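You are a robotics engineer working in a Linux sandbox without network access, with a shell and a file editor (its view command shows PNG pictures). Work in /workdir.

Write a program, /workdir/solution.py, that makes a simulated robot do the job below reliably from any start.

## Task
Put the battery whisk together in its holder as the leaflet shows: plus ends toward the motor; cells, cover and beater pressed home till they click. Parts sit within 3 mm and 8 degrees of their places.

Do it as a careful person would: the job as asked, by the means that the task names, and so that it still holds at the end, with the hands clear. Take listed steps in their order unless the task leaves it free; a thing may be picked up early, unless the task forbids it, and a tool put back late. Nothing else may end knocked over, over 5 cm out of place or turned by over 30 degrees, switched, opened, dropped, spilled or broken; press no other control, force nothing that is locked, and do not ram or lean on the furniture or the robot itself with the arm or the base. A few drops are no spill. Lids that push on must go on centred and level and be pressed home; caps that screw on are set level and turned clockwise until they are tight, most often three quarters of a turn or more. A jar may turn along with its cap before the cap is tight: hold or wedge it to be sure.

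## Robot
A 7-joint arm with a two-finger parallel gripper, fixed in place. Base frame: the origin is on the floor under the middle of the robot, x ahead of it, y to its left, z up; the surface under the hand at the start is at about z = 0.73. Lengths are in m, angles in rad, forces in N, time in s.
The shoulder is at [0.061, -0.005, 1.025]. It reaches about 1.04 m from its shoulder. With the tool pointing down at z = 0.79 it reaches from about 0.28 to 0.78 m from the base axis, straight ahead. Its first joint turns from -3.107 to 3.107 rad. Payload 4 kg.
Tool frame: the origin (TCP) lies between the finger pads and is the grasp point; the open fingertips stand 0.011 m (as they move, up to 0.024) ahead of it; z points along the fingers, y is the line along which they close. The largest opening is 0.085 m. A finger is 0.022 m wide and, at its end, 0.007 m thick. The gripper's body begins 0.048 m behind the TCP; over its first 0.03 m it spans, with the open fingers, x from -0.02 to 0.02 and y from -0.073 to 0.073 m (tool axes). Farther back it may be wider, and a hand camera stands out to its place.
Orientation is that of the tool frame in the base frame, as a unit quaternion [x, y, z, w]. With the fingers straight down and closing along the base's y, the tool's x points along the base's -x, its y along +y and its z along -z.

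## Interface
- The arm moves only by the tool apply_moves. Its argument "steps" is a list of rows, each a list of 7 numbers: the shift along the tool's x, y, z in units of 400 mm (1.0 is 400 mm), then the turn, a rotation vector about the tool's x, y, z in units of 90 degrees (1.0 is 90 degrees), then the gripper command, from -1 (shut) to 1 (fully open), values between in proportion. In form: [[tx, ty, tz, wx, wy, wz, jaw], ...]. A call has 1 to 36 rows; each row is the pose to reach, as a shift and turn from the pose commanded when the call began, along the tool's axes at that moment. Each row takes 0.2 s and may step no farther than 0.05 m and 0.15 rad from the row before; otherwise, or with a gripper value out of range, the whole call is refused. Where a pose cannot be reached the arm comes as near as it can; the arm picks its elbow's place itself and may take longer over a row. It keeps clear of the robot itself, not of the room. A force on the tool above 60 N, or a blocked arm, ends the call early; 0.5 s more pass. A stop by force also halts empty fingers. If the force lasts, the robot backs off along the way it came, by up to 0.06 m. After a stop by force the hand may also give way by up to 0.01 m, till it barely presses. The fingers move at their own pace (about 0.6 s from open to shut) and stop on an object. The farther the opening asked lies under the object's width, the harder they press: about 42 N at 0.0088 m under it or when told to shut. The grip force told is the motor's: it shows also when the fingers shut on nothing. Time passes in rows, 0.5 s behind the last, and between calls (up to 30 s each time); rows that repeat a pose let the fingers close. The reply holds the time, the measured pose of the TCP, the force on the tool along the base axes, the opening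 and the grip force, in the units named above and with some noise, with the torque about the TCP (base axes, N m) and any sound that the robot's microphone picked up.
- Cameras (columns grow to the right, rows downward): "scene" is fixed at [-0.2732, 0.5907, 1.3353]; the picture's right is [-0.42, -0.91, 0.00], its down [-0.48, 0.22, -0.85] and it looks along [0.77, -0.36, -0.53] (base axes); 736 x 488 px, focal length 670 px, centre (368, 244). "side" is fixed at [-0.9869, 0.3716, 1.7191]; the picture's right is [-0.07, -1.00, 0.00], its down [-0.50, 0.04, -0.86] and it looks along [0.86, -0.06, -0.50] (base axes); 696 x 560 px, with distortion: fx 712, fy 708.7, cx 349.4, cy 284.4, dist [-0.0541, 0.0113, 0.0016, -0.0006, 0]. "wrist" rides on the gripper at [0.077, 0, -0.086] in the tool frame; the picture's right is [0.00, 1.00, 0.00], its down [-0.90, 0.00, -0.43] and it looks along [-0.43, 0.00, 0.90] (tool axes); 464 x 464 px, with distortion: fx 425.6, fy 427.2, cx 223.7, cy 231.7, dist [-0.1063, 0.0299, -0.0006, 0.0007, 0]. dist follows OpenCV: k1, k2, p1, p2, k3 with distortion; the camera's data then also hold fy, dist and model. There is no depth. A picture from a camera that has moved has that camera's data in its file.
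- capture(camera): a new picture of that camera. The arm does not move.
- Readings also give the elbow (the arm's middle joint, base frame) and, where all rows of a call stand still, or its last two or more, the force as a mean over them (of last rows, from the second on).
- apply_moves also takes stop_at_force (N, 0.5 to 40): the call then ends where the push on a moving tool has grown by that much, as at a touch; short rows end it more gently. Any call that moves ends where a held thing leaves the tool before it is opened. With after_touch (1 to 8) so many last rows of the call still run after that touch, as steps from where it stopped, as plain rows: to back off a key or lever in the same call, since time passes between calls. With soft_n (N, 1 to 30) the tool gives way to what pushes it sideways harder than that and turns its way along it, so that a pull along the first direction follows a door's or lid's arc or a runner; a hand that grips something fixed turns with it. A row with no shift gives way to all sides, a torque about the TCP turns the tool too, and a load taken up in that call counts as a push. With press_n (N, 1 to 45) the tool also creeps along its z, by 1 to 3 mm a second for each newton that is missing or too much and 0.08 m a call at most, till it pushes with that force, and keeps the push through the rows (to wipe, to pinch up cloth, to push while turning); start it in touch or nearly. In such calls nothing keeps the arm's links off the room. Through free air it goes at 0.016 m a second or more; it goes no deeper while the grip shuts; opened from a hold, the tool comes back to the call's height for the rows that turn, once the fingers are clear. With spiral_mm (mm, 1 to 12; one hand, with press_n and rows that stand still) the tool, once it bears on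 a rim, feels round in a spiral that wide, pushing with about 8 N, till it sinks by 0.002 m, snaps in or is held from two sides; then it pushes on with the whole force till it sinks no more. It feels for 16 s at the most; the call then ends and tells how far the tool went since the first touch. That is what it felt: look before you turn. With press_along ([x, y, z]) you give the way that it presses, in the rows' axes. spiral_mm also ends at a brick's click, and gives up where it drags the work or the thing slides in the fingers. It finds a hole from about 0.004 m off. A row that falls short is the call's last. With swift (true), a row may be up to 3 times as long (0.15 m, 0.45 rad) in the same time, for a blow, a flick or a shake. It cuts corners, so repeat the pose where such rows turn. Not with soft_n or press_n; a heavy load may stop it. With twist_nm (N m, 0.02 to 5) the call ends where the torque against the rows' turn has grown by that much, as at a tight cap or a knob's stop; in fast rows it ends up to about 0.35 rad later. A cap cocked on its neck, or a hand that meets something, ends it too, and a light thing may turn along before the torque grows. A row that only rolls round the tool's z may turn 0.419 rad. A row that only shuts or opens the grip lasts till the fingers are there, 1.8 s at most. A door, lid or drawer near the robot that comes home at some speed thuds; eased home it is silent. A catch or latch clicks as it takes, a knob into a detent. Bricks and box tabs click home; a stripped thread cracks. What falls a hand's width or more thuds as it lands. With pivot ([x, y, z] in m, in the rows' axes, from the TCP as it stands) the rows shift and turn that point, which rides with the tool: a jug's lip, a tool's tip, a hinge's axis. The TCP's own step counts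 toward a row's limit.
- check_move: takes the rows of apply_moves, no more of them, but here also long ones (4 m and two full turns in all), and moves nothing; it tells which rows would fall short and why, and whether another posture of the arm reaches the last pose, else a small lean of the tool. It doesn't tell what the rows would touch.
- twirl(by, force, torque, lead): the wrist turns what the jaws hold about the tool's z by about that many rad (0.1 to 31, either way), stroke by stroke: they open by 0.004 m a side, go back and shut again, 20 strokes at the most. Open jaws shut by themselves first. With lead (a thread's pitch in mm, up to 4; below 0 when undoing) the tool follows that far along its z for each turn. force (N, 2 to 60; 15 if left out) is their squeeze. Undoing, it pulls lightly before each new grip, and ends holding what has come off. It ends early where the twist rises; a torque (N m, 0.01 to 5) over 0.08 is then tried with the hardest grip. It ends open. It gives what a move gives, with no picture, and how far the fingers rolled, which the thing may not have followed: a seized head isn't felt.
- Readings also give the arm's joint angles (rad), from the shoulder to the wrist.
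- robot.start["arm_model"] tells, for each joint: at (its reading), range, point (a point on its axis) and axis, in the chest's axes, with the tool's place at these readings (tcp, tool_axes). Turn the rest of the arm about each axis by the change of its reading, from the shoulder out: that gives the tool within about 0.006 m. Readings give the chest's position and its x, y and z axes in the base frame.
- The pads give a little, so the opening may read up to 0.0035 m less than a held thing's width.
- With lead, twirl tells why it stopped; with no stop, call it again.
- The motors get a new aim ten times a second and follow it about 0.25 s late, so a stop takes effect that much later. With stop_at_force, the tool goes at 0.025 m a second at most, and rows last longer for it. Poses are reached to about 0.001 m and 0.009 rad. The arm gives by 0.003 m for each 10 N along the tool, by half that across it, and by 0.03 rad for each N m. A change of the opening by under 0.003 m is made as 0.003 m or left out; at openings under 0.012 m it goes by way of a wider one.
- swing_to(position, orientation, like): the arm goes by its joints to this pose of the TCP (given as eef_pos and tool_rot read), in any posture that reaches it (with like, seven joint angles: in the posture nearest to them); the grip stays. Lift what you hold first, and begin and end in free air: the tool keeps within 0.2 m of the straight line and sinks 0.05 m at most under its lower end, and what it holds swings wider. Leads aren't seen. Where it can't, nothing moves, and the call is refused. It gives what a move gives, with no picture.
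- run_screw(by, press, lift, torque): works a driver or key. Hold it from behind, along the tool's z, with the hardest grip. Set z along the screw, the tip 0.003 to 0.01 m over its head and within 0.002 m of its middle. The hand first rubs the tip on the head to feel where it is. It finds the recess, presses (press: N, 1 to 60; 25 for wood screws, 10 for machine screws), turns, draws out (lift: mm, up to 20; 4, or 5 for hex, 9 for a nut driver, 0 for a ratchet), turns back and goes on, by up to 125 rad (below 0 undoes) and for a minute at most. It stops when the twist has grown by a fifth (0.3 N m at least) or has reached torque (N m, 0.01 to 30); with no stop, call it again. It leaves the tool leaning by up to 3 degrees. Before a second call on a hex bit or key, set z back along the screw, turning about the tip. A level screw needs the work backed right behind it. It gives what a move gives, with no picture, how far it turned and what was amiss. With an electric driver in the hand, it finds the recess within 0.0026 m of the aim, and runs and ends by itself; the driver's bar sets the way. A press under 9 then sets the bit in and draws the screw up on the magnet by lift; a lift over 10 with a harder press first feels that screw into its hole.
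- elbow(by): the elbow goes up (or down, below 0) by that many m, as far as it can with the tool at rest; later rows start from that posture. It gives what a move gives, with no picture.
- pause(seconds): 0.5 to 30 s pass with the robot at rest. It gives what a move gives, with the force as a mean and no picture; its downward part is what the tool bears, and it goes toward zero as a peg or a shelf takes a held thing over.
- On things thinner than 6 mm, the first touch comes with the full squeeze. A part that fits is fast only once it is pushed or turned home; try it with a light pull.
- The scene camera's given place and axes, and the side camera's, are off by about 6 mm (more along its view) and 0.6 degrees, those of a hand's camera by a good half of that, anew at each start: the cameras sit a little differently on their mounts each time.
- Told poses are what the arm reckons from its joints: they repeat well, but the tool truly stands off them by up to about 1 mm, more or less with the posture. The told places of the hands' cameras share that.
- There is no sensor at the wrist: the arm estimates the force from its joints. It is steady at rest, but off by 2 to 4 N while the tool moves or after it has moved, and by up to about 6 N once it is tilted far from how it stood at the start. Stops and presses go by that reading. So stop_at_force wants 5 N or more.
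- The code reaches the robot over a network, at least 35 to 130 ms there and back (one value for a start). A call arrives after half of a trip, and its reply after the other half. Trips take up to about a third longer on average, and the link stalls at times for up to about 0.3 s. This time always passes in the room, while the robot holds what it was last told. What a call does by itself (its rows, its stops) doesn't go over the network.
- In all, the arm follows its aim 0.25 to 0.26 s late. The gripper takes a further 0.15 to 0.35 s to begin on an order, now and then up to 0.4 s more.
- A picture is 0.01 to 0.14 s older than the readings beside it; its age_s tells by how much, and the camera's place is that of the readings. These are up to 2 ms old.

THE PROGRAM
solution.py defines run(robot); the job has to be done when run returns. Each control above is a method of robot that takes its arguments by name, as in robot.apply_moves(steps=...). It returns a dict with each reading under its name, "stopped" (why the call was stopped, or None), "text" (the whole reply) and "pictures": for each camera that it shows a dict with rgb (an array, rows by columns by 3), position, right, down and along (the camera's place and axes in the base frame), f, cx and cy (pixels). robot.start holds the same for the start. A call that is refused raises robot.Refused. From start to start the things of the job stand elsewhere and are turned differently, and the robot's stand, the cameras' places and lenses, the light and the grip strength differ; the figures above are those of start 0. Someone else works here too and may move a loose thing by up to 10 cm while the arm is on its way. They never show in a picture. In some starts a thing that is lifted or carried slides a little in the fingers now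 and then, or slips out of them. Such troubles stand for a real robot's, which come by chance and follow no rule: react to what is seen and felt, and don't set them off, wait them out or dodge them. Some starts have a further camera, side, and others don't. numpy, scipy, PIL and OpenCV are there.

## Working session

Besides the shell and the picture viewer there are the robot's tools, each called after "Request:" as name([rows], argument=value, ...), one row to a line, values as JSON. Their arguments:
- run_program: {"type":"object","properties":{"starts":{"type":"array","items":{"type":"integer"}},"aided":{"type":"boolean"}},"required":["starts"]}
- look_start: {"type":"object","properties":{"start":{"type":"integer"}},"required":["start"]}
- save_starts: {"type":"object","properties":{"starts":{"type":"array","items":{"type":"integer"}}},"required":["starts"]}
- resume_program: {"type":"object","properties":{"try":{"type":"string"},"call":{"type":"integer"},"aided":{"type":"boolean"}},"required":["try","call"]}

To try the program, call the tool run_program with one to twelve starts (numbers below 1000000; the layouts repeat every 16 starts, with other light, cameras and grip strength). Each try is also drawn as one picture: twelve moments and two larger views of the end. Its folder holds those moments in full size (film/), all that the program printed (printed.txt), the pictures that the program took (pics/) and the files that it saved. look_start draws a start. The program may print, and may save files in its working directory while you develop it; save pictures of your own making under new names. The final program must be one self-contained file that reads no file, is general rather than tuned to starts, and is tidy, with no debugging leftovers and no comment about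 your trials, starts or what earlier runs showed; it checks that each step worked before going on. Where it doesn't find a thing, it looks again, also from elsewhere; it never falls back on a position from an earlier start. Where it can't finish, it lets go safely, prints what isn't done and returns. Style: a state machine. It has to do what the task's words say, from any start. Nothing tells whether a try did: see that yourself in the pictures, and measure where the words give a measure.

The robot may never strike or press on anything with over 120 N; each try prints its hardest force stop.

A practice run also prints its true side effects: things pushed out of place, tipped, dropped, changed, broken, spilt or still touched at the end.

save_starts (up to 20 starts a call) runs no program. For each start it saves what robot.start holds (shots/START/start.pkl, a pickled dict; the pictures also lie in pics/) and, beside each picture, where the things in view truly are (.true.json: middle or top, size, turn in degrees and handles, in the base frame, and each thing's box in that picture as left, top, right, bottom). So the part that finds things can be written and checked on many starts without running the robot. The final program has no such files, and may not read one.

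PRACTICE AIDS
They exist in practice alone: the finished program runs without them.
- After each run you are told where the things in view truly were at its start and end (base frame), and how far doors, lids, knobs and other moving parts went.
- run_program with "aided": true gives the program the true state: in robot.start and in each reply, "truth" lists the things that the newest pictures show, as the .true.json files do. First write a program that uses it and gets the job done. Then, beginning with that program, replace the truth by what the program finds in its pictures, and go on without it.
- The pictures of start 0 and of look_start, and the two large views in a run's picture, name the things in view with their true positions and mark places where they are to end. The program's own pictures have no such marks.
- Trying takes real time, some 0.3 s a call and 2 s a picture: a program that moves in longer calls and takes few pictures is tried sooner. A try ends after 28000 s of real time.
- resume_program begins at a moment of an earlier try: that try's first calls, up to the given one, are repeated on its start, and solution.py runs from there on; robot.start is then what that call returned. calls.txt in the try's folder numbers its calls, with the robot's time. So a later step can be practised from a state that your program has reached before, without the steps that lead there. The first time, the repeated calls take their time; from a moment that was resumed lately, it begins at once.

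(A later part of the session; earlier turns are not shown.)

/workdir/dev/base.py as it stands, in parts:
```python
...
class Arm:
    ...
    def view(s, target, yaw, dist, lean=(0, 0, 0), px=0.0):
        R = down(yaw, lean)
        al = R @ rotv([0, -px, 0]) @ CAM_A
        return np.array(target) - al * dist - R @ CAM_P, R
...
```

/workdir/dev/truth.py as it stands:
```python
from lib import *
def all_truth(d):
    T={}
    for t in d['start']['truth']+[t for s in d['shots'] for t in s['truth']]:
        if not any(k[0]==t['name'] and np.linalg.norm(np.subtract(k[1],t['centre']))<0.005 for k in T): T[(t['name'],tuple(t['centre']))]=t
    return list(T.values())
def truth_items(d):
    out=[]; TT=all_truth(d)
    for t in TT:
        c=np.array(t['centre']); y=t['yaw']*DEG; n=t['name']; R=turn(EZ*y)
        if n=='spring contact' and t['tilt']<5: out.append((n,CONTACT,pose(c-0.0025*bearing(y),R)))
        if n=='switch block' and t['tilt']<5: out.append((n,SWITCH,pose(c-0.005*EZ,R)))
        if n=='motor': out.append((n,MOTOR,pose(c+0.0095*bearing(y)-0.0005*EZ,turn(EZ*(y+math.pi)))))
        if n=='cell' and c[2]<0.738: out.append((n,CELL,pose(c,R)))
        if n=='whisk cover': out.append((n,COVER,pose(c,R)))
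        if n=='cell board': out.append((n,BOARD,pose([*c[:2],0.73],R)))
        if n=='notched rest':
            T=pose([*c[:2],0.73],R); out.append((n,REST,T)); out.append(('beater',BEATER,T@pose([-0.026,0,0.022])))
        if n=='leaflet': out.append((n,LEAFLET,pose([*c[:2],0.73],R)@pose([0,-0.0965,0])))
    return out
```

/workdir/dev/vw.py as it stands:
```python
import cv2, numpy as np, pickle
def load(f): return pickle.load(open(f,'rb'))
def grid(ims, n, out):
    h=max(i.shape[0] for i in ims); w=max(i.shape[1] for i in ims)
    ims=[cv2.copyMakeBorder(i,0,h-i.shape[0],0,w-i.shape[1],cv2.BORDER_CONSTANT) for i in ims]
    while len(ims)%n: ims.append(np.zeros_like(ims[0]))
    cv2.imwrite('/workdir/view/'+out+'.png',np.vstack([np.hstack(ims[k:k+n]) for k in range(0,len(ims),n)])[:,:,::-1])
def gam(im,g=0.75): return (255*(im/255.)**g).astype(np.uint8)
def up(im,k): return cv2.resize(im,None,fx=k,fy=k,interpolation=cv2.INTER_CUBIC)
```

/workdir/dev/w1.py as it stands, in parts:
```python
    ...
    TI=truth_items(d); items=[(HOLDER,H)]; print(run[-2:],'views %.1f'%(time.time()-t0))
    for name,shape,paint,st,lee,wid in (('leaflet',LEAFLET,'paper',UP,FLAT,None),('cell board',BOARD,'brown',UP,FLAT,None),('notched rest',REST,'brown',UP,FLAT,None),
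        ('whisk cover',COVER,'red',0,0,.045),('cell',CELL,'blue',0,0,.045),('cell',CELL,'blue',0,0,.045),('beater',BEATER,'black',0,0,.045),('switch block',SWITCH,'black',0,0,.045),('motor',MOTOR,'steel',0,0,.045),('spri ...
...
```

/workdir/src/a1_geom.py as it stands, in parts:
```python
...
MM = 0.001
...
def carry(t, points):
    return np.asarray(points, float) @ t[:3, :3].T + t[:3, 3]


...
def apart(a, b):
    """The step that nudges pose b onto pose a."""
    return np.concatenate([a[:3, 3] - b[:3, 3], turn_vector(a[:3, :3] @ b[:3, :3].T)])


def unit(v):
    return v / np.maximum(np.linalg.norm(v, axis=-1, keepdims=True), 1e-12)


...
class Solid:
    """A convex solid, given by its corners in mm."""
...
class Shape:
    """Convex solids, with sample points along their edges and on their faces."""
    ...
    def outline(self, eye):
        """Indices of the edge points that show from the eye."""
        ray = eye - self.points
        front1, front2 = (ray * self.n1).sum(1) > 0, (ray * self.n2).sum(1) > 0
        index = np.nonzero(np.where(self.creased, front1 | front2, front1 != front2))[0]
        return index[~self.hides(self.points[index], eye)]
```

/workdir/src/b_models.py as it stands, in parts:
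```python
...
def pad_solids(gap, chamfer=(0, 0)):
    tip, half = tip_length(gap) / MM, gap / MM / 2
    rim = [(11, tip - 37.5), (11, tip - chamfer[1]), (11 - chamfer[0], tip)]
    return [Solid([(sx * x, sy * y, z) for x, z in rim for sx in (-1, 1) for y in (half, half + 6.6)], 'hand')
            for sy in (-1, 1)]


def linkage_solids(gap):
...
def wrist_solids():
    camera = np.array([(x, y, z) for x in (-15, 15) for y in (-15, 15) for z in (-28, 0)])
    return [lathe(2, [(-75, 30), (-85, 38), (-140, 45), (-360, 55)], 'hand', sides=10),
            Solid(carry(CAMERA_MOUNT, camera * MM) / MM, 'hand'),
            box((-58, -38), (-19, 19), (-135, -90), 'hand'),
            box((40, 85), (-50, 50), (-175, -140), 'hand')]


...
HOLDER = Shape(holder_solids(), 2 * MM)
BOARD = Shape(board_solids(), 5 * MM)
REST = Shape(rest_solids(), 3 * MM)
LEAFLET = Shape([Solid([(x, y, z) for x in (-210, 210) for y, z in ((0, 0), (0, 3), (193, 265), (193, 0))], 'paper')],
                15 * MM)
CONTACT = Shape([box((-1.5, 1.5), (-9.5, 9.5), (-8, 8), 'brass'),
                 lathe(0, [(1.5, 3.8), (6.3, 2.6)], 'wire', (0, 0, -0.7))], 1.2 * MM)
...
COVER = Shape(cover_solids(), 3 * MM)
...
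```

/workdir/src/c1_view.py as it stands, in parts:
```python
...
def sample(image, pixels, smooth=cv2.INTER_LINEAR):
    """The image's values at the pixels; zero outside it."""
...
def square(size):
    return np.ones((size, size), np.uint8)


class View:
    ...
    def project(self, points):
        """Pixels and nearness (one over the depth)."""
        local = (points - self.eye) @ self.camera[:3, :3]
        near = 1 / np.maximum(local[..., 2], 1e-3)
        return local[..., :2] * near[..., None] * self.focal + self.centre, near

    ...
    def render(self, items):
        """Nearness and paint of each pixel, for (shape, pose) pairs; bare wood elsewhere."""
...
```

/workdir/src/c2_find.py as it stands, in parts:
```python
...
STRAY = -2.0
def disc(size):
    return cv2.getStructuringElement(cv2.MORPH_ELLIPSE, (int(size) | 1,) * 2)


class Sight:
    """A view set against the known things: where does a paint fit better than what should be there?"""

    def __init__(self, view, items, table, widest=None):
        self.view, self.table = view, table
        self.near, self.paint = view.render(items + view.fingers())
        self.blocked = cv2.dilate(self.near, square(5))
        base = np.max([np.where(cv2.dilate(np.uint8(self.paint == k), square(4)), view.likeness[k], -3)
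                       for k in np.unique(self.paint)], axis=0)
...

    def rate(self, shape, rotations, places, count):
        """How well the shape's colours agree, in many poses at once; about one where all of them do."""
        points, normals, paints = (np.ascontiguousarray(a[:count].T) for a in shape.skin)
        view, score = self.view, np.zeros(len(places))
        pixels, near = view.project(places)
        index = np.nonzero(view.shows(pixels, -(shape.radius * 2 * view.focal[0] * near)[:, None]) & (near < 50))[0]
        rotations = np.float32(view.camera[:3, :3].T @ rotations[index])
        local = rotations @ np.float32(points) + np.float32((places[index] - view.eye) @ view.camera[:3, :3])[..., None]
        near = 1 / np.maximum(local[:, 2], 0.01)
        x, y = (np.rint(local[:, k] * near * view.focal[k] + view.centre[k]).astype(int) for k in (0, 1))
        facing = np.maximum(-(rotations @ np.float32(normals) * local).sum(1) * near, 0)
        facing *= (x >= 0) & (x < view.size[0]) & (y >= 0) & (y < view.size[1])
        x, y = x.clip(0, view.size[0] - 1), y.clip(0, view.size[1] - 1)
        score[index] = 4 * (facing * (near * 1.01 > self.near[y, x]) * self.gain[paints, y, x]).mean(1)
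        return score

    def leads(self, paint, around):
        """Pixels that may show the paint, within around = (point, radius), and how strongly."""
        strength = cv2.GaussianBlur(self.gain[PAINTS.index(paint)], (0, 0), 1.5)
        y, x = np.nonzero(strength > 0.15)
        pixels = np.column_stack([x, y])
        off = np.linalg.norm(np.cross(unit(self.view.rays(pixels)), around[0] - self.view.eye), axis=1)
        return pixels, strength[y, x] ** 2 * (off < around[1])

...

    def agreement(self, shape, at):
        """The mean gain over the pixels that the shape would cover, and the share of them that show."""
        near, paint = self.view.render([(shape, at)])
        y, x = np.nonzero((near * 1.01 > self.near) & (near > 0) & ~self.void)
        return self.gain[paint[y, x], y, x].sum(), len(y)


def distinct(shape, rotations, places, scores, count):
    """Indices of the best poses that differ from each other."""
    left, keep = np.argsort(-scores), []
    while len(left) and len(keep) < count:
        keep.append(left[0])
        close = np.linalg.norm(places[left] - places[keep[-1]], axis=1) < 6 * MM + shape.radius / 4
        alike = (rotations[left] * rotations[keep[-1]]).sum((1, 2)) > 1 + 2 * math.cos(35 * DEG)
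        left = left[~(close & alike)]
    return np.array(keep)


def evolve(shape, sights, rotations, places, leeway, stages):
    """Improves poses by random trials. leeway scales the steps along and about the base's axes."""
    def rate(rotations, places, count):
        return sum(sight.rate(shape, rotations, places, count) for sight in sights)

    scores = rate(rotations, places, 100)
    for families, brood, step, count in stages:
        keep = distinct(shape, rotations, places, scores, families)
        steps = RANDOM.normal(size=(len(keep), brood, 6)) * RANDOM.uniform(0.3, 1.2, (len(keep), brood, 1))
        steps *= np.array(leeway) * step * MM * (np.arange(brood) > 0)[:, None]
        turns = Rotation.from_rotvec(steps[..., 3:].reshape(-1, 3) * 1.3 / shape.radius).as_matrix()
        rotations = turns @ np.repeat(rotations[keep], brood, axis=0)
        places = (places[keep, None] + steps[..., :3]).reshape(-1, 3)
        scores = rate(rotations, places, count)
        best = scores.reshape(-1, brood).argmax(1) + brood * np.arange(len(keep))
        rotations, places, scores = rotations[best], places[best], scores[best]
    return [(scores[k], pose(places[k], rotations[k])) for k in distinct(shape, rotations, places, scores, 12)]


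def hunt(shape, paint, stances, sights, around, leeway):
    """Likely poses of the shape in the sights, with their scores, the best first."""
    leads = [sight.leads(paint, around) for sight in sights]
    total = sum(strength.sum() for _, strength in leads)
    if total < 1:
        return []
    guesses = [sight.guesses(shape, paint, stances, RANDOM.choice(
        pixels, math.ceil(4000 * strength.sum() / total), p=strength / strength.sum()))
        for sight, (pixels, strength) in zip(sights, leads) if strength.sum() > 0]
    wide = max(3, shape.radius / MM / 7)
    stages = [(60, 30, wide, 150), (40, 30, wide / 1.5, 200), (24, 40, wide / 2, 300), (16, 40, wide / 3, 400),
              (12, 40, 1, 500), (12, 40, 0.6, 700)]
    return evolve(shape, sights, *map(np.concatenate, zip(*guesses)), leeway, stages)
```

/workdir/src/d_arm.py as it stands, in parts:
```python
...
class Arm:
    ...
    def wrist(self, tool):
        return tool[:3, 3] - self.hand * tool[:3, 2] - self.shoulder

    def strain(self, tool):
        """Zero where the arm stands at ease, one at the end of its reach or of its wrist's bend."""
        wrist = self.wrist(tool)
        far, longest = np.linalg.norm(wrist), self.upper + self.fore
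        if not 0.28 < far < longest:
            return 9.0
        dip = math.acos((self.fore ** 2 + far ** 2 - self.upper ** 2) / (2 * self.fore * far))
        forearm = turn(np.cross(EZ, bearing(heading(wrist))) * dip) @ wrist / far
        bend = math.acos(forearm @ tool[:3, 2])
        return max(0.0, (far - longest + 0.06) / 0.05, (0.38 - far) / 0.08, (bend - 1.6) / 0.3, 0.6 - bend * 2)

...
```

```bash
cd /workdir && ./py - <<'EOF'
s=open('src/b_models.py').read()
a=s.index("LEAFLET = "); b=s.index("CONTACT = ")
s=s[:a]+"""LEAFLET = Shape([Solid([(x, y + d, z) for x in (-210, 210) for y, z in ((0, 0), (193, 265)) for d in (0, 3)], 'paper')],
                15 * MM)
"""+s[b:]
open('src/b_models.py','w').write(s)
EOF
./py dev/w1.py 16 | grep leaflet
```

```text
   leaflet         0.55 other 0.50 ag 0.42 [-298. -260.   -0.] [  -0.   -0. -179.] 0.3 0.7
   leaflet         0.43 other 0.43 ag 0.48 [-347. -161.   -0.] [  -0.   -0. -175.] 0.2 0.8
   leaflet         0.52 other 0.51 ag 0.44 [-355. -212.   -0.] [  0.   0. 177.] 0.2 0.6
   leaflet         0.48 other 0.46 ag 0.51 [-288. -250.   -1.] [  0.   0. 179.] 0.2 0.7
   leaflet         1.02 other 0.96 ag 0.37 [-169. -404.   -0.] [  -0.   -0. -176.] 0.2 0.6
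   leaflet         0.54 other 0.52 ag 0.42 [-468. -114.   -0.] [  -0.   -0. -174.] 0.3 0.6
   leaflet         0.42 other 0.41 ag 0.44 [-263. -226.   -0.] [  -0.   -0. -179.] 0.2 0.6
   leaflet         0.44 other 0.41 ag 0.44 [-190. -336.   -1.] [  0.   0. 180.] 0.2 0.6
```

View /workdir/view/o.png

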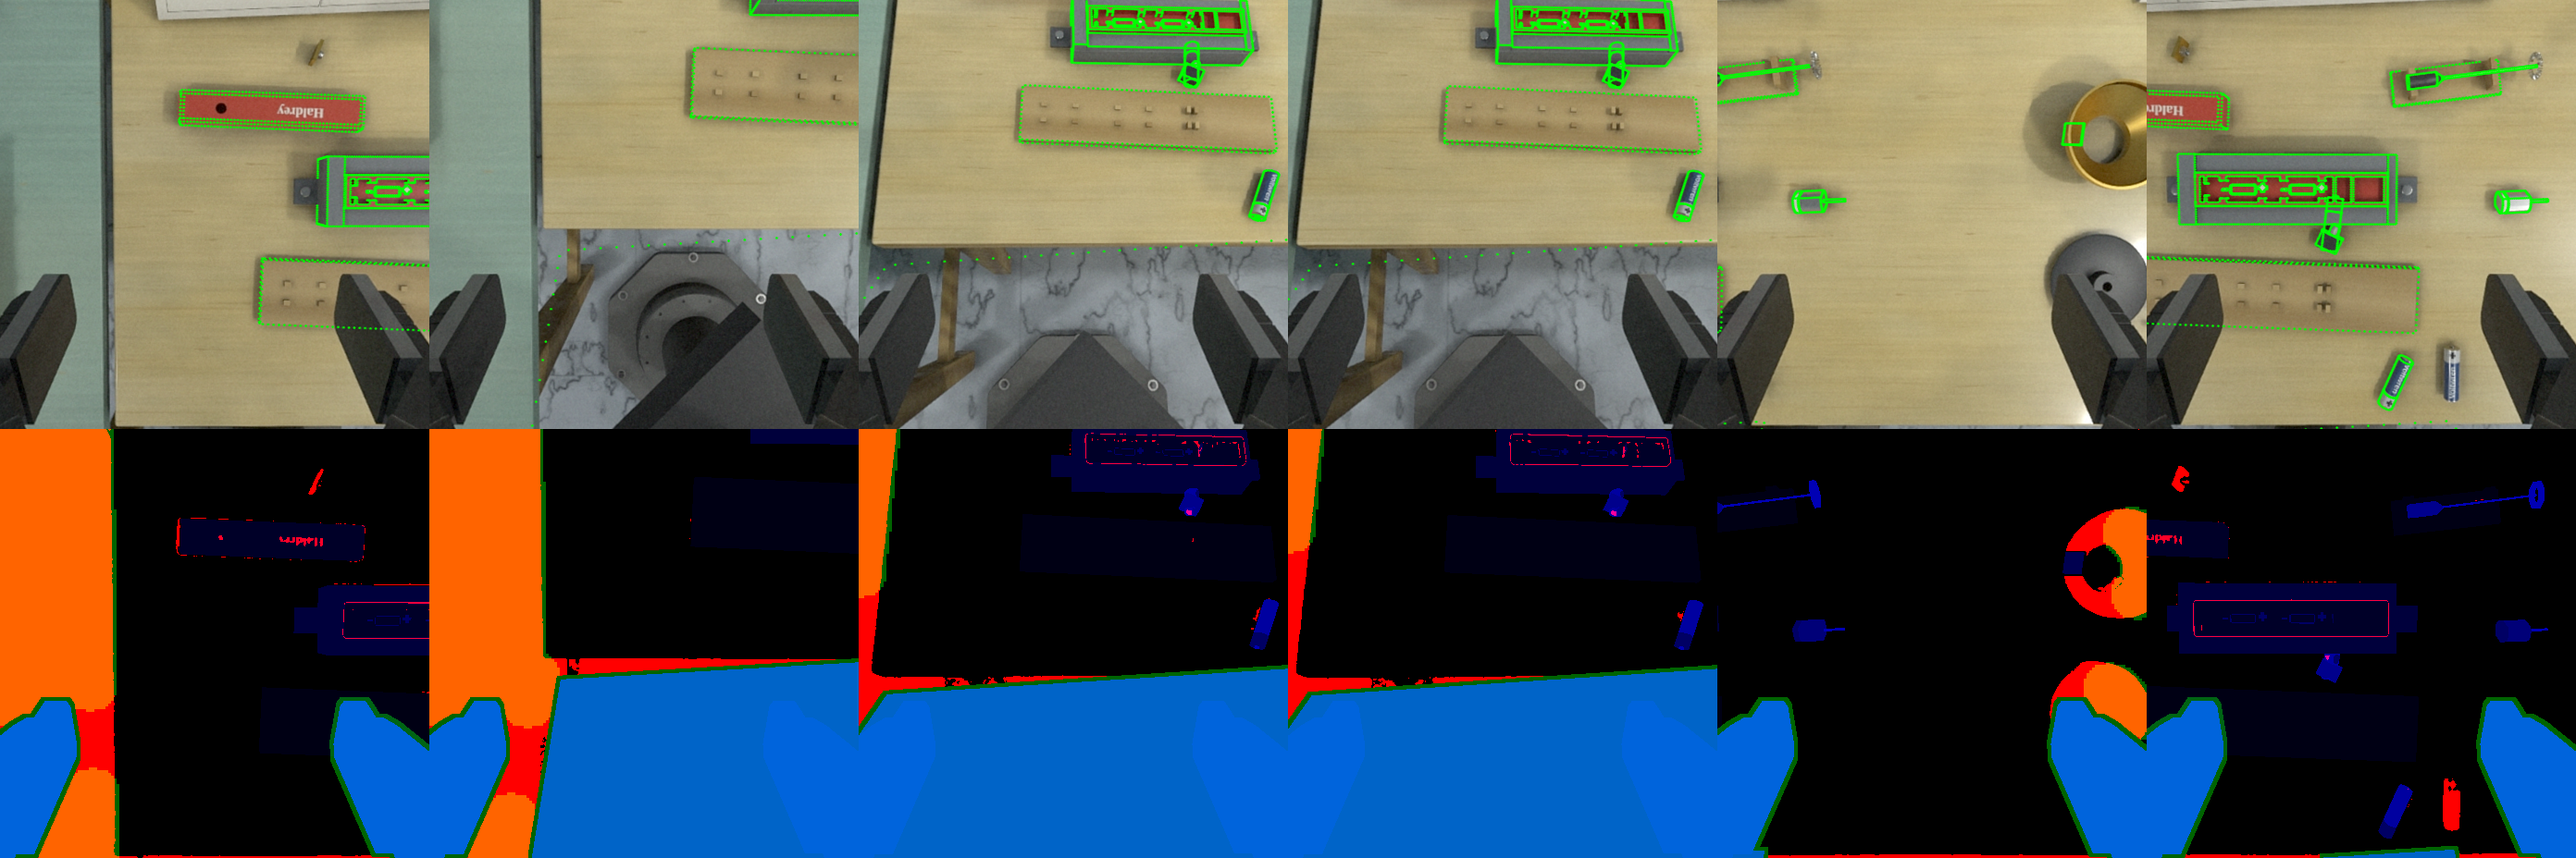

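```bash
cd /workdir && ./py - <<'EOF'
s=open('src/c2_find.py').read()
a=s.index("class Sight:"); b=s.index("    def rate(self, shape, rotations")
s=s[:a]+'''def bare_wood(view, table):
    """Points round the well-lit bare table in the view."""
    wood = cv2.morphologyEx(np.uint8(view.likeness[0] > 4.2), cv2.MORPH_OPEN, disc(17))
    contours = cv2.findContours(wood, cv2.RETR_EXTERNAL, cv2.CHAIN_APPROX_SIMPLE)[0]
    rays = view.rays(np.vstack([np.zeros((0, 2))] + [c[:, 0] for c in contours if cv2.contourArea(c) > 2500]))
    rays = rays[rays[:, 2] < -0.3]
    return view.eye + rays * (table - view.eye[2]) / rays[:, 2:]


class Sight:
    """A view set against the known things: where does a paint fit better than what should be there?"""

    def __init__(self, view, items, table, outline=None, largest=None):
        """What lies beyond the table's outline, and strange patches over the largest area, count for nothing."""
        self.view, self.table = view, table
        self.near, paint = view.render(items + view.fingers())
        self.blocked = cv2.dilate(self.near, square(5))
        base = np.max([np.where(cv2.dilate(np.uint8(paint == k), square(4)), view.likeness[k], -3)
                       for k in np.unique(paint)], axis=0)
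        self.void = cv2.dilate(np.uint8(np.isin(paint, (PAINTS.index('paper'), PAINTS.index('hand')))), square(7)) > 0
        if outline is not None:
            rays = view.rays(np.dstack(np.meshgrid(*map(np.arange, view.size)))[::4, ::4])
            ground = view.eye[:2] + rays[..., :2] * (table - view.eye[2]) / np.minimum(rays[..., 2:], -1e-3)
            beyond = np.uint8((ground @ outline[:, :2].T + outline[:, 2]).max(-1) > -2 * MM)
            self.void |= (cv2.resize(beyond, tuple(view.size)) > 0) & (self.near == 0)
        self.strange = cv2.morphologyEx(np.uint8((base < STRAY) & ~self.void), cv2.MORPH_OPEN, square(3)) > 0
        gain = np.tanh((view.likeness - np.maximum(base, view.likeness.max(0) - 4)) / 3) * ~self.void
        if largest:
            _, labels, stats, _ = cv2.connectedComponentsWithStats(np.uint8(self.strange))
            clutter = stats[:, cv2.CC_STAT_AREA] * ((view.eye[2] - table) / view.focal[0]) ** 2 > largest
            gain[:, cv2.dilate(np.uint8(clutter[labels] & self.strange), square(7)) > 0] = -0.3
        self.gain = gain.astype(np.float32)

'''+s[b:]
a=s.index("    def agreement("); b=s.index("def distinct")
s=s[:a]+'''    def tally(self, shape, at):
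        """Summed gain and count of the pixels that the shape covers; likewise strangeness in a band round it."""
        near, paint = self.view.render([(shape, at)])
        y, x = np.nonzero((near * 1.01 > self.near) & (near > 0) & ~self.void)
        outside = cv2.distanceTransform(np.uint8(near == 0), cv2.DIST_L2, 3)
        band = (outside > 2) & (outside < 2 + 4 * MM * self.view.focal[0] * near.max()) & ~self.void
        return np.array([self.gain[paint[y, x], y, x].sum(), len(y), self.strange[band].sum(), band.sum()])


def agreement(shape, at, sights):
    """Near one where the shape's colours show in its place and end at its outline."""
    gain, covered, strange, band = sum(sight.tally(shape, at) for sight in sights)
    return gain / (covered + 40) - strange / (band + 40)


'''+s[b:]
s=s.replace('''def evolve(shape, sights, rotations, places, leeway, stages):
    """Improves poses by random trials. leeway scales the steps along and about the base's axes."""''','''def evolve(shape, sights, rotations, places, leeway, stages, axes=np.eye(3)):
    """Improves poses by random trials. leeway scales the steps along and about the given axes."""''')
s=s.replace('''        steps *= np.array(leeway) * step * MM * (np.arange(brood) > 0)[:, None]
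''','''        steps = (steps * leeway * step * MM * (np.arange(brood) > 0)[:, None]) @ np.kron(np.eye(2), axes).T
''')
open('src/c2_find.py','w').write(s)
s=open('src/d_arm.py').read()
s=s.replace("if not 0.28 < far < longest:","if not 0.24 < far < longest:")
s=s.replace("return max(0.0, (far - longest + 0.06) / 0.05, (0.38 - far) / 0.08, (bend - 1.6) / 0.3, 0.6 - bend * 2)",
"""return max(0.0, (far - longest + 0.06) / 0.05, (0.33 - math.hypot(*wrist[:2])) / 0.1, (bend - 1.6) / 0.3,
                   0.6 - bend * 2)""")
open('src/d_arm.py','w').write(s)
EOF
cat > src/e_scene.py <<'EOF'


# ------------------------------------------------------------------ the scene

UPRIGHT = np.eye(3)[None]
SLIDING = (1, 1, 0, 0, 0, 1)
TUMBLING = (1, 1, 0.5, 0.4, 0.4, 1)


@functools.lru_cache(32)
def hand_cloud(gap):
    """Points on the edges of the fingers, close together, and of the rest of the hand, farther apart."""
    linkage = linkage_solids(gap)
    return (Shape(pad_solids(gap) + linkage[::2], 2.5 * MM).points,
            Shape(linkage[1::2] + wrist_solids(), 14 * MM).points)


class Relief:
    """The height of the known things over a grid of 1 mm."""

    SIZE = 1500

    def __init__(self, centre, table, items):
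        self.corner, self.table = centre[:2] - self.SIZE / 2 * MM, table
        self.top = np.full((self.SIZE,) * 2, table, np.float32)
        self.swollen = functools.cache(lambda margin: cv2.dilate(self.top, disc(2 * margin)))
        for shape, at in items:
            for solid in shape.solids:
                cells = self.cells(carry(at, solid.corners))
                window = tuple(slice(max(c.min() - 1, 0), c.max() + 2) for c in cells)
                x, y = (np.arange(self.SIZE)[w] * MM + c for w, c in zip(window, self.corner))
                normals = solid.planes[:, :3] @ at[:3, :3].T
                a, b, c, d = np.column_stack([normals, solid.planes[:, 3] - normals @ at[:3, 3]]).T[..., None, None]
                flank = 0.4 * MM * np.hypot(a, b)
                heights = -(a * x[:, None] + b * y + d - flank) / np.where(np.abs(c) < 1e-6, 1e-6, c)
                upward = c[:, 0, 0] > -1e-6
                high, low = heights[upward].min(0), heights[~upward].max(0)
                self.top[window] = np.maximum(self.top[window], np.where(high > low, high, table))

    def cells(self, points):
        return tuple(np.rint((points[..., k] - self.corner[k]) / MM).astype(int).clip(0, self.SIZE - 1) for k in (0, 1))

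    def room(self, points, margin):
        """How far the points could sink, keeping a margin of so many mm to the sides."""
        return float((points[:, 2] - self.swollen(margin)[self.cells(points)]).min())

    def hand_room(self, tool, gap, margin):
        fingers, body = hand_cloud(round(gap, 3))
        return min(self.room(carry(tool, fingers), margin), self.room(carry(tool, body), margin + 7) - 5 * MM)


class Thing:
    """Something on the table, with the paint that gives it away and its pose as last seen."""

    def __init__(self, name, shape, paint):
        self.name, self.shape, self.paint = name, shape, paint
        self.at = None
        self.ruled_out = []

    @property
    def middle(self):
        return carry(self.at, (self.shape.corners.min(0) + self.shape.corners.max(0)) / 2)


class Scene:
    """What is known of the table and the things on it."""

    def __init__(self, parts):
        self.holder = Thing('holder', HOLDER, 'red')
        self.props = [Thing('leaflet', LEAFLET, 'paper'), Thing('cell board', BOARD, 'brown'),
                      Thing('notched rest', REST, 'brown')]
        self.parts = parts
        self.table = 0.73
        self.outline = None
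        self.wood = np.zeros((0, 3))
        self.clutter = np.zeros((0, 3))

    def items(self, but=()):
        return [(t.shape, t.at) for t in [self.holder] + self.props + self.parts if t.at is not None and t not in but]

    def sights(self, views, but=(), largest=None):
        return [Sight(view, self.items(but), self.table, self.outline, largest) for view in views]

    def relief(self, but=(), clutter=0.0):
        """Heights of all but the named things; what was seen but isn't known counts as so high."""
        relief = Relief(np.zeros(3) if self.holder.at is None else self.holder.at[:3, 3], self.table, self.items(but))
        marks = np.zeros_like(relief.top)
        marks[relief.cells(self.clutter)] = self.table + clutter
        np.maximum(relief.top, cv2.dilate(marks, square(5)), out=relief.top)
        return relief

    def trace_table(self, views):
        wood = np.vstack([self.wood] + [bare_wood(view, self.table) for view in views])
        if len(wood) > 3:
            hull = ConvexHull(wood[:, :2])
            self.wood, self.outline = wood[hull.vertices], hull.equations

    def on_table(self, points, margin):
        return (points[..., :2] @ self.outline[:, :2].T + self.outline[:, 2]).max(-1) < -margin

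    def find(self, thing, views, around):
        """The best place for the thing in the views, within around = (point, radius), or None."""
        loose = thing in self.parts
        sights = self.sights(views, [thing], 3000 * MM ** 2 if loose and thing.shape is not COVER else None)
        found = hunt(thing.shape, thing.paint, thing.shape.stances if loose else UPRIGHT, sights, around,
                     TUMBLING if loose else SLIDING, thing.ruled_out)
        rated = [(agreement(thing.shape, at, sights), score, at) for score, at in found[:6]]
        rated = [(fit * score, at) for fit, score, at in rated if fit > 0.2]
        return max(rated, key=lambda pair: pair[0])[1] if rated else None

    def take_stock(self, views):
        """Finds all that is not yet in the shell, the big things first, and notes what is left over."""
        self.trace_table(views)
        things = self.props + sorted((p for p in self.parts if not p.seated), key=lambda p: -p.shape.radius)
        for thing in things:
            thing.at = None
        for thing in things:
            thing.at = self.find(thing, views, (self.holder.at[:3, 3], 0.7))
        self.clutter = self.leftovers(views)

    def leftovers(self, views):
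        """Spots on the table that most views show as covered by something unknown."""
        steps = np.arange(-0.7, 0.7, 4 * MM)
        spots = np.stack(np.meshgrid(steps, steps, [0]), -1).reshape(-1, 3) + [*self.holder.at[:2, 3], self.table]
        spots = spots[self.on_table(spots, 8 * MM)]
        votes = np.zeros(len(spots))
        for sight in self.sights(views):
            verdict = np.float32(np.where(sight.strange, 1, -1.5 * (~sight.void & (sight.near == 0))))
            votes += sample(verdict, sight.view.project(spots)[0], cv2.INTER_NEAREST)
        return spots[votes > 0]
EOF
./py - <<'EOF'
s=open('/workdir/src/c2_find.py').read()
s=s.replace('''    def leads(self, paint, around):
        """Pixels that may show the paint, within around = (point, radius), and how strongly."""''','''    def leads(self, paint, around, ruled_out):
        """Pixels that may show the paint, within around = (point, radius), and how strongly."""''')
s=s.replace('''        off = np.linalg.norm(np.cross(unit(self.view.rays(pixels)), around[0] - self.view.eye), axis=1)
        return pixels, strength[y, x] ** 2 * (off < around[1])''','''        off = [np.linalg.norm(np.cross(unit(self.view.rays(pixels)), point - self.view.eye), axis=1)
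               for point in [around[0]] + ruled_out]
        return pixels, strength[y, x] ** 2 * np.all([off[0] < around[1]] + [d > 30 * MM for d in off[1:]], axis=0)''')
s=s.replace("def hunt(shape, paint, stances, sights, around, leeway):","def hunt(shape, paint, stances, sights, around, leeway, ruled_out):")
s=s.replace("sight.leads(paint, around)","sight.leads(paint, around, ruled_out)")
open('/workdir/src/c2_find.py','w').write(s)
EOF
cat runs/009_start16/calls.txt | head -8; ./py - <<'EOF'
from vw import *
s=load('/workdir/shots/0/start.pkl'); print([ (k,v) for k,v in s.items() if k not in('pictures',)])
EOF
```

```text
1 5.4 s apply_moves
2 5.5 s capture
3 8.4 s apply_moves
4 8.5 s capture
5 10.3 s apply_moves
6 11.2 s elbow
7 12.8 s apply_moves
8 12.9 s capture
[('stopped', None), ('text', 't: 0.0\neef_pos: [0.4877, 0.2399, 0.9901]\ntool_rot: [0.0, 1.0, 0.0, 0.0]\nft_force: [0.0, 0.0, 0.0]\nmoment: [0.0, 0.0, 0.0]\nfinger_gap: 0.0851\nfinger_force: 0.0\njoint angles: [0.204, 0.527, -0.497, 1.405, 0.253, 1.272, 2.421]\nelbow: [0.266, 0.036, 1.3901]\nchest position: [-0.0, 0.0001, 1.0249]\nchest axes: [[1.0, 0.0, 0.0], [0.0, 1.0, 0.0], [0.0, 0.0, 1.0]]'), ('t', 0.0), ('eef_pos', [0.4877, 0.2399, 0.9901]), ('tool_rot', [0.0, 1.0, 0.0, 0.0]), ('ft_force', [0.0, 0.0, 0.0]), ('moment', [0.0, 0.0, 0.0]), ('finger_gap', 0.0851), ('finger_force', 0.0), ('joint angles', [0.204, 0.527, -0.497, 1.405, 0.253, 1.272, 2.421]), ('elbow', [0.266, 0.036, 1.3901]), ('chest position', [-0.0, 0.0001, 1.0249]), ('chest axes', [[1.0, 0.0, 0.0], [0.0, 1.0, 0.0], [0.0, 0.0, 1.0]]), ('arm_model', {'at': [0.2049, 0.52639, -0.49759, 1.40551, 0.25307, 1.27269, 2.42147], 'range': [[-3.05433, 3.05433], [-2.19911, 2.19911], [-3.05433, 3.05433], [0.03491, 2.53073], [-3.05433, 3.05433], [-2.04204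, 2.04204], [-3.05433, 3.05433]], 'point': [[0.06, 0.0, -0.1284], [0.0611, -0.0053, 0.0], [0.1659, 0.01, 0.1819], [0.2657, 0.0364, 0.3653], [0.4118, 0.1727, 0.3057], [0.4878, 0.2396, 0.2746], [0.4877, 0.2399, 0.1072]], 'axis': [[0.0, 0.0, 1.0], [-0.2034, 0.9791, 0.0], [-0.4919, -0.1022, -0.8646], [-0.5828, 0.7764, 0.2398], [-0.7189, -0.6302, 0.2933], [-0.6591, 0.7521, 0.0004], [-0.0001, -0.0005, 1.0]], 'slides': [False, False, False, False, False, False, False], 'tcp': [0.4877, 0.2399, -0.0349], 'tool_axes': [[-1.0, 0.0005, -0.0001], [0.0005, 1.0, 0.0005], [0.0001, 0.0005, -1.0]]})]
```

```bash
cd /workdir && cat dev/e6.py | sed -n 1,200p; grep -h "stopped\|left the" runs/00[78]*/printed.txt | head
```

```text
def tip(g): return (11.2+math.sqrt(57.49**2-(g*500-5.7)**2)-44.1)/1000
ZT=0.73
def run(robot):
    a = Arm(robot)
    T = robot.start['truth']
    g = lambda n: [t for t in T if t['name'] == n]
    sh = g('whisk shell')[0]; c = np.array(sh['centre']); c[2]=0.756; yaw = math.radians(sh['yaw']); u = hd(yaw); v = hd(yaw + math.pi / 2)
    def H(p): return np.array([(p-c)@u,(p-c)@v,p[2]-c[2]])*1000
    def rep(tag,o):
        extra={k:o[k] for k in o if k not in ('stopped','text','t','eef_pos','tool_rot','ft_force','moment','finger_gap','finger_force','joint angles','elbow','chest position','chest axes','truth','pictures','mean force',"joints allow a turn about the tool's z of")}
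        print(tag,'cmd',H(a.p).round(1),'is',H(np.array(o['eef_pos'])).round(1),'F',np.round([np.dot(o['ft_force'],u),np.dot(o['ft_force'],v),o['ft_force'][2]],1),'gap',o['finger_gap'],o['finger_force'],extra)
    def truth(name,tag):
        o=a.snap(tag)
        L=[t for t in o['truth'] if t['name']==name]
        for t in L: print('   truth',tag,name,H(np.array(t['centre'])).round(1),t['yaw']-sh['yaw'],t['tilt'])
        return L
    def exact(p,R):
        for k in range(3):
            a.go(p+[0,0,0.003]+(a.p-np.array(a.last['eef_pos']) if k else 0),R)
            off=a.p-np.array(a.last['eef_pos'])
        return off
    def job(name,k,pick,ty,width,low,seat,py,extra_open=0.02,rel=0.004):
        # pick: TCP xy; ty: tool yaw; low: fingertip height over the part's foot
        a.go([a.p[0],a.p[1],0.87]); R=down(ty)
        p=np.array([pick[0],pick[1],ZT+low+tip(width)])
        a.go(p+[0,0,0.07],R,gap=width+extra_open,hold=3); truth(name,f'{k}_a')
        a.go(p+[0,0,0.025]); off=a.p-np.array(a.last['eef_pos']); a.go(p+off,step=0.01); truth(name,f'{k}_b')
        o=a.go(gap=max(0,width-0.01),hold=5); rep('grip',o); truth(name,f'{k}_c')
        o=a.go(p+[0,0,0.07],step=0.02); rep('lift',o); truth(name,f'{k}_d')
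        R=down(py); q=c+seat[0]*u+seat[1]*v+[0,0,seat[2]+low+tip(width)]
        o=a.go(q+[0,0,0.05],R); 
        o=a.go(q+[0,0,0.024]); off=a.p-np.array(o['eef_pos'])
        o=a.go(q+off+[0,0,0.016]); rep('hover',o); truth(name,f'{k}_e'); off=a.p-np.array(o['eef_pos'])
        return q+off
    def sink(q,zs,name,k):
        for z in zs:
            o=a.go(q+[0,0,z/1000],step=0.002); rep(f'  z{z}',o)
            if 'lick' in o['text']: print(o['text'])
            if o['ft_force'][2]>25 or o['ft_force'][2]<-25: break
        truth(name,f'{k}_f')
    def release(name,k,gap):
        o=a.go(gap=gap,hold=5); rep('open',o); truth(name,f'{k}_g')
        a.go(a.p+[0,0,0.04],step=0.02); truth(name,f'{k}_h')
    for k in range(3):
        t=[t for t in robot.capture(camera='scene')['truth']+T if t['name']=='spring contact'][0]; y=math.radians(t['yaw'])
        q=job('spring contact','contact',np.array(t['centre'])-0.0025*hd(y),y+math.pi/2,0.003,0.0118,(-0.0754,0,0),yaw+math.pi/2)
        if a.last['finger_gap']>0.001: break
    sink(q,(8,6,5,3,1,0),'spring contact','contact'); release('spring contact','contact',0.014)
    t=g('switch block')[0]; y=math.radians(t['yaw'])
    q=job('switch block','block',np.array(t['centre']),y,0.020,0.0075,(0.0437,0,0),yaw)
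    sink(q,(8,6,5,3,1,0),'switch block','block'); release('switch block','block',0.028)
    t=g('motor')[0]; y=math.radians(-8)
    q=job('motor','motor',np.array(t['centre'])-0.0095*hd(y),y,0.020,0.004,(0.0652,0,0),yaw)
    sink(q,(8,5,3),'motor','motor'); release('motor','motor',0.028)
    for k,(t,su) in enumerate(zip(g('cell'),(0.0087,-0.0425))):
        y=math.radians(t['yaw'])
        q=job('cell',f'cell{k}',np.array(t['centre']),y,0.0142,0.004,(su,0,0),yaw)
        sink(q,(8,5,3),'cell',f'cell{k}'); release('cell',f'cell{k}',0.022)
        a.go(gap=0.0,hold=5)
        q=c+su*u+[0,0,0.0142+tip(0)]
        a.go(q+[0,0,0.012]); q=q+a.p-np.array(a.last['eef_pos'])
        sink(q,(4,0,-3,-6,-8,-10,-12),'cell',f'press{k}')
        a.go(a.p+[0,0,0.05],step=0.02); truth('cell',f'press{k}_h')
    t=g('whisk cover')[0]; y=math.radians(t['yaw'])
    q=job('whisk cover','cover',np.array(t['centre']),y,0.028,0.004,(0,0,0.0065),yaw)
    sink(q,(14,12,10,8,6,4,2,1,0,-1),'whisk cover','cover'); release('whisk cover','cover',0.04)
    a.go(gap=0.0,hold=5)
    q=c+[0,0,0.0225+tip(0)]
    a.go(q+[0,0,0.012]); q=q+a.p-np.array(a.last['eef_pos'])
    sink(q,(4,2,0,-2,-4,-6,-8,-10,-12,-14,-16,-18),'whisk cover','presscover')
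    a.go(a.p+[0,0,0.05],step=0.02); truth('whisk cover','presscover_h')
    t=g('beater')[0]; y=math.radians(g('notched rest')[0]['yaw'])
    q=job('beater','beater',np.array(t['centre'])+(0.022-0.056)*hd(y),y,0.0115,0.017,(0.0827+0.022+0.022,0,0.0075-0.022),yaw)
    a.go(q+[0,0,0.004]); o=a.go(q); rep('level',o); truth('beater','beater_f')
    for k in range(1,22):
        o=a.go(q-u*0.002*k,step=0.002); rep(f' u{k}',o)
        if k%4==0: truth('beater',f'beater_u{k}')
        if 'heard' in o or np.dot(o['ft_force'],u)>30: break
    release('beater','beater',0.03)
    a.go(a.p+[0,0,0.05]); a.snap('end'); a.snap('end_scene','scene')
STOP stopped in row 4: the held thing left the tool; the commanded pose is now the measured one
STOP stopped in row 4: the held thing left the tool; the commanded pose is now the measured one
lift cmd [-60.8  90.4  62.6] is [-60.8  90.4  62.6] F [-0.4 -1.4 -0.1] gap 0.0175 0.0 {'stopped in row 4': 'the held thing left the tool; the commanded pose is now the measured one'}
```

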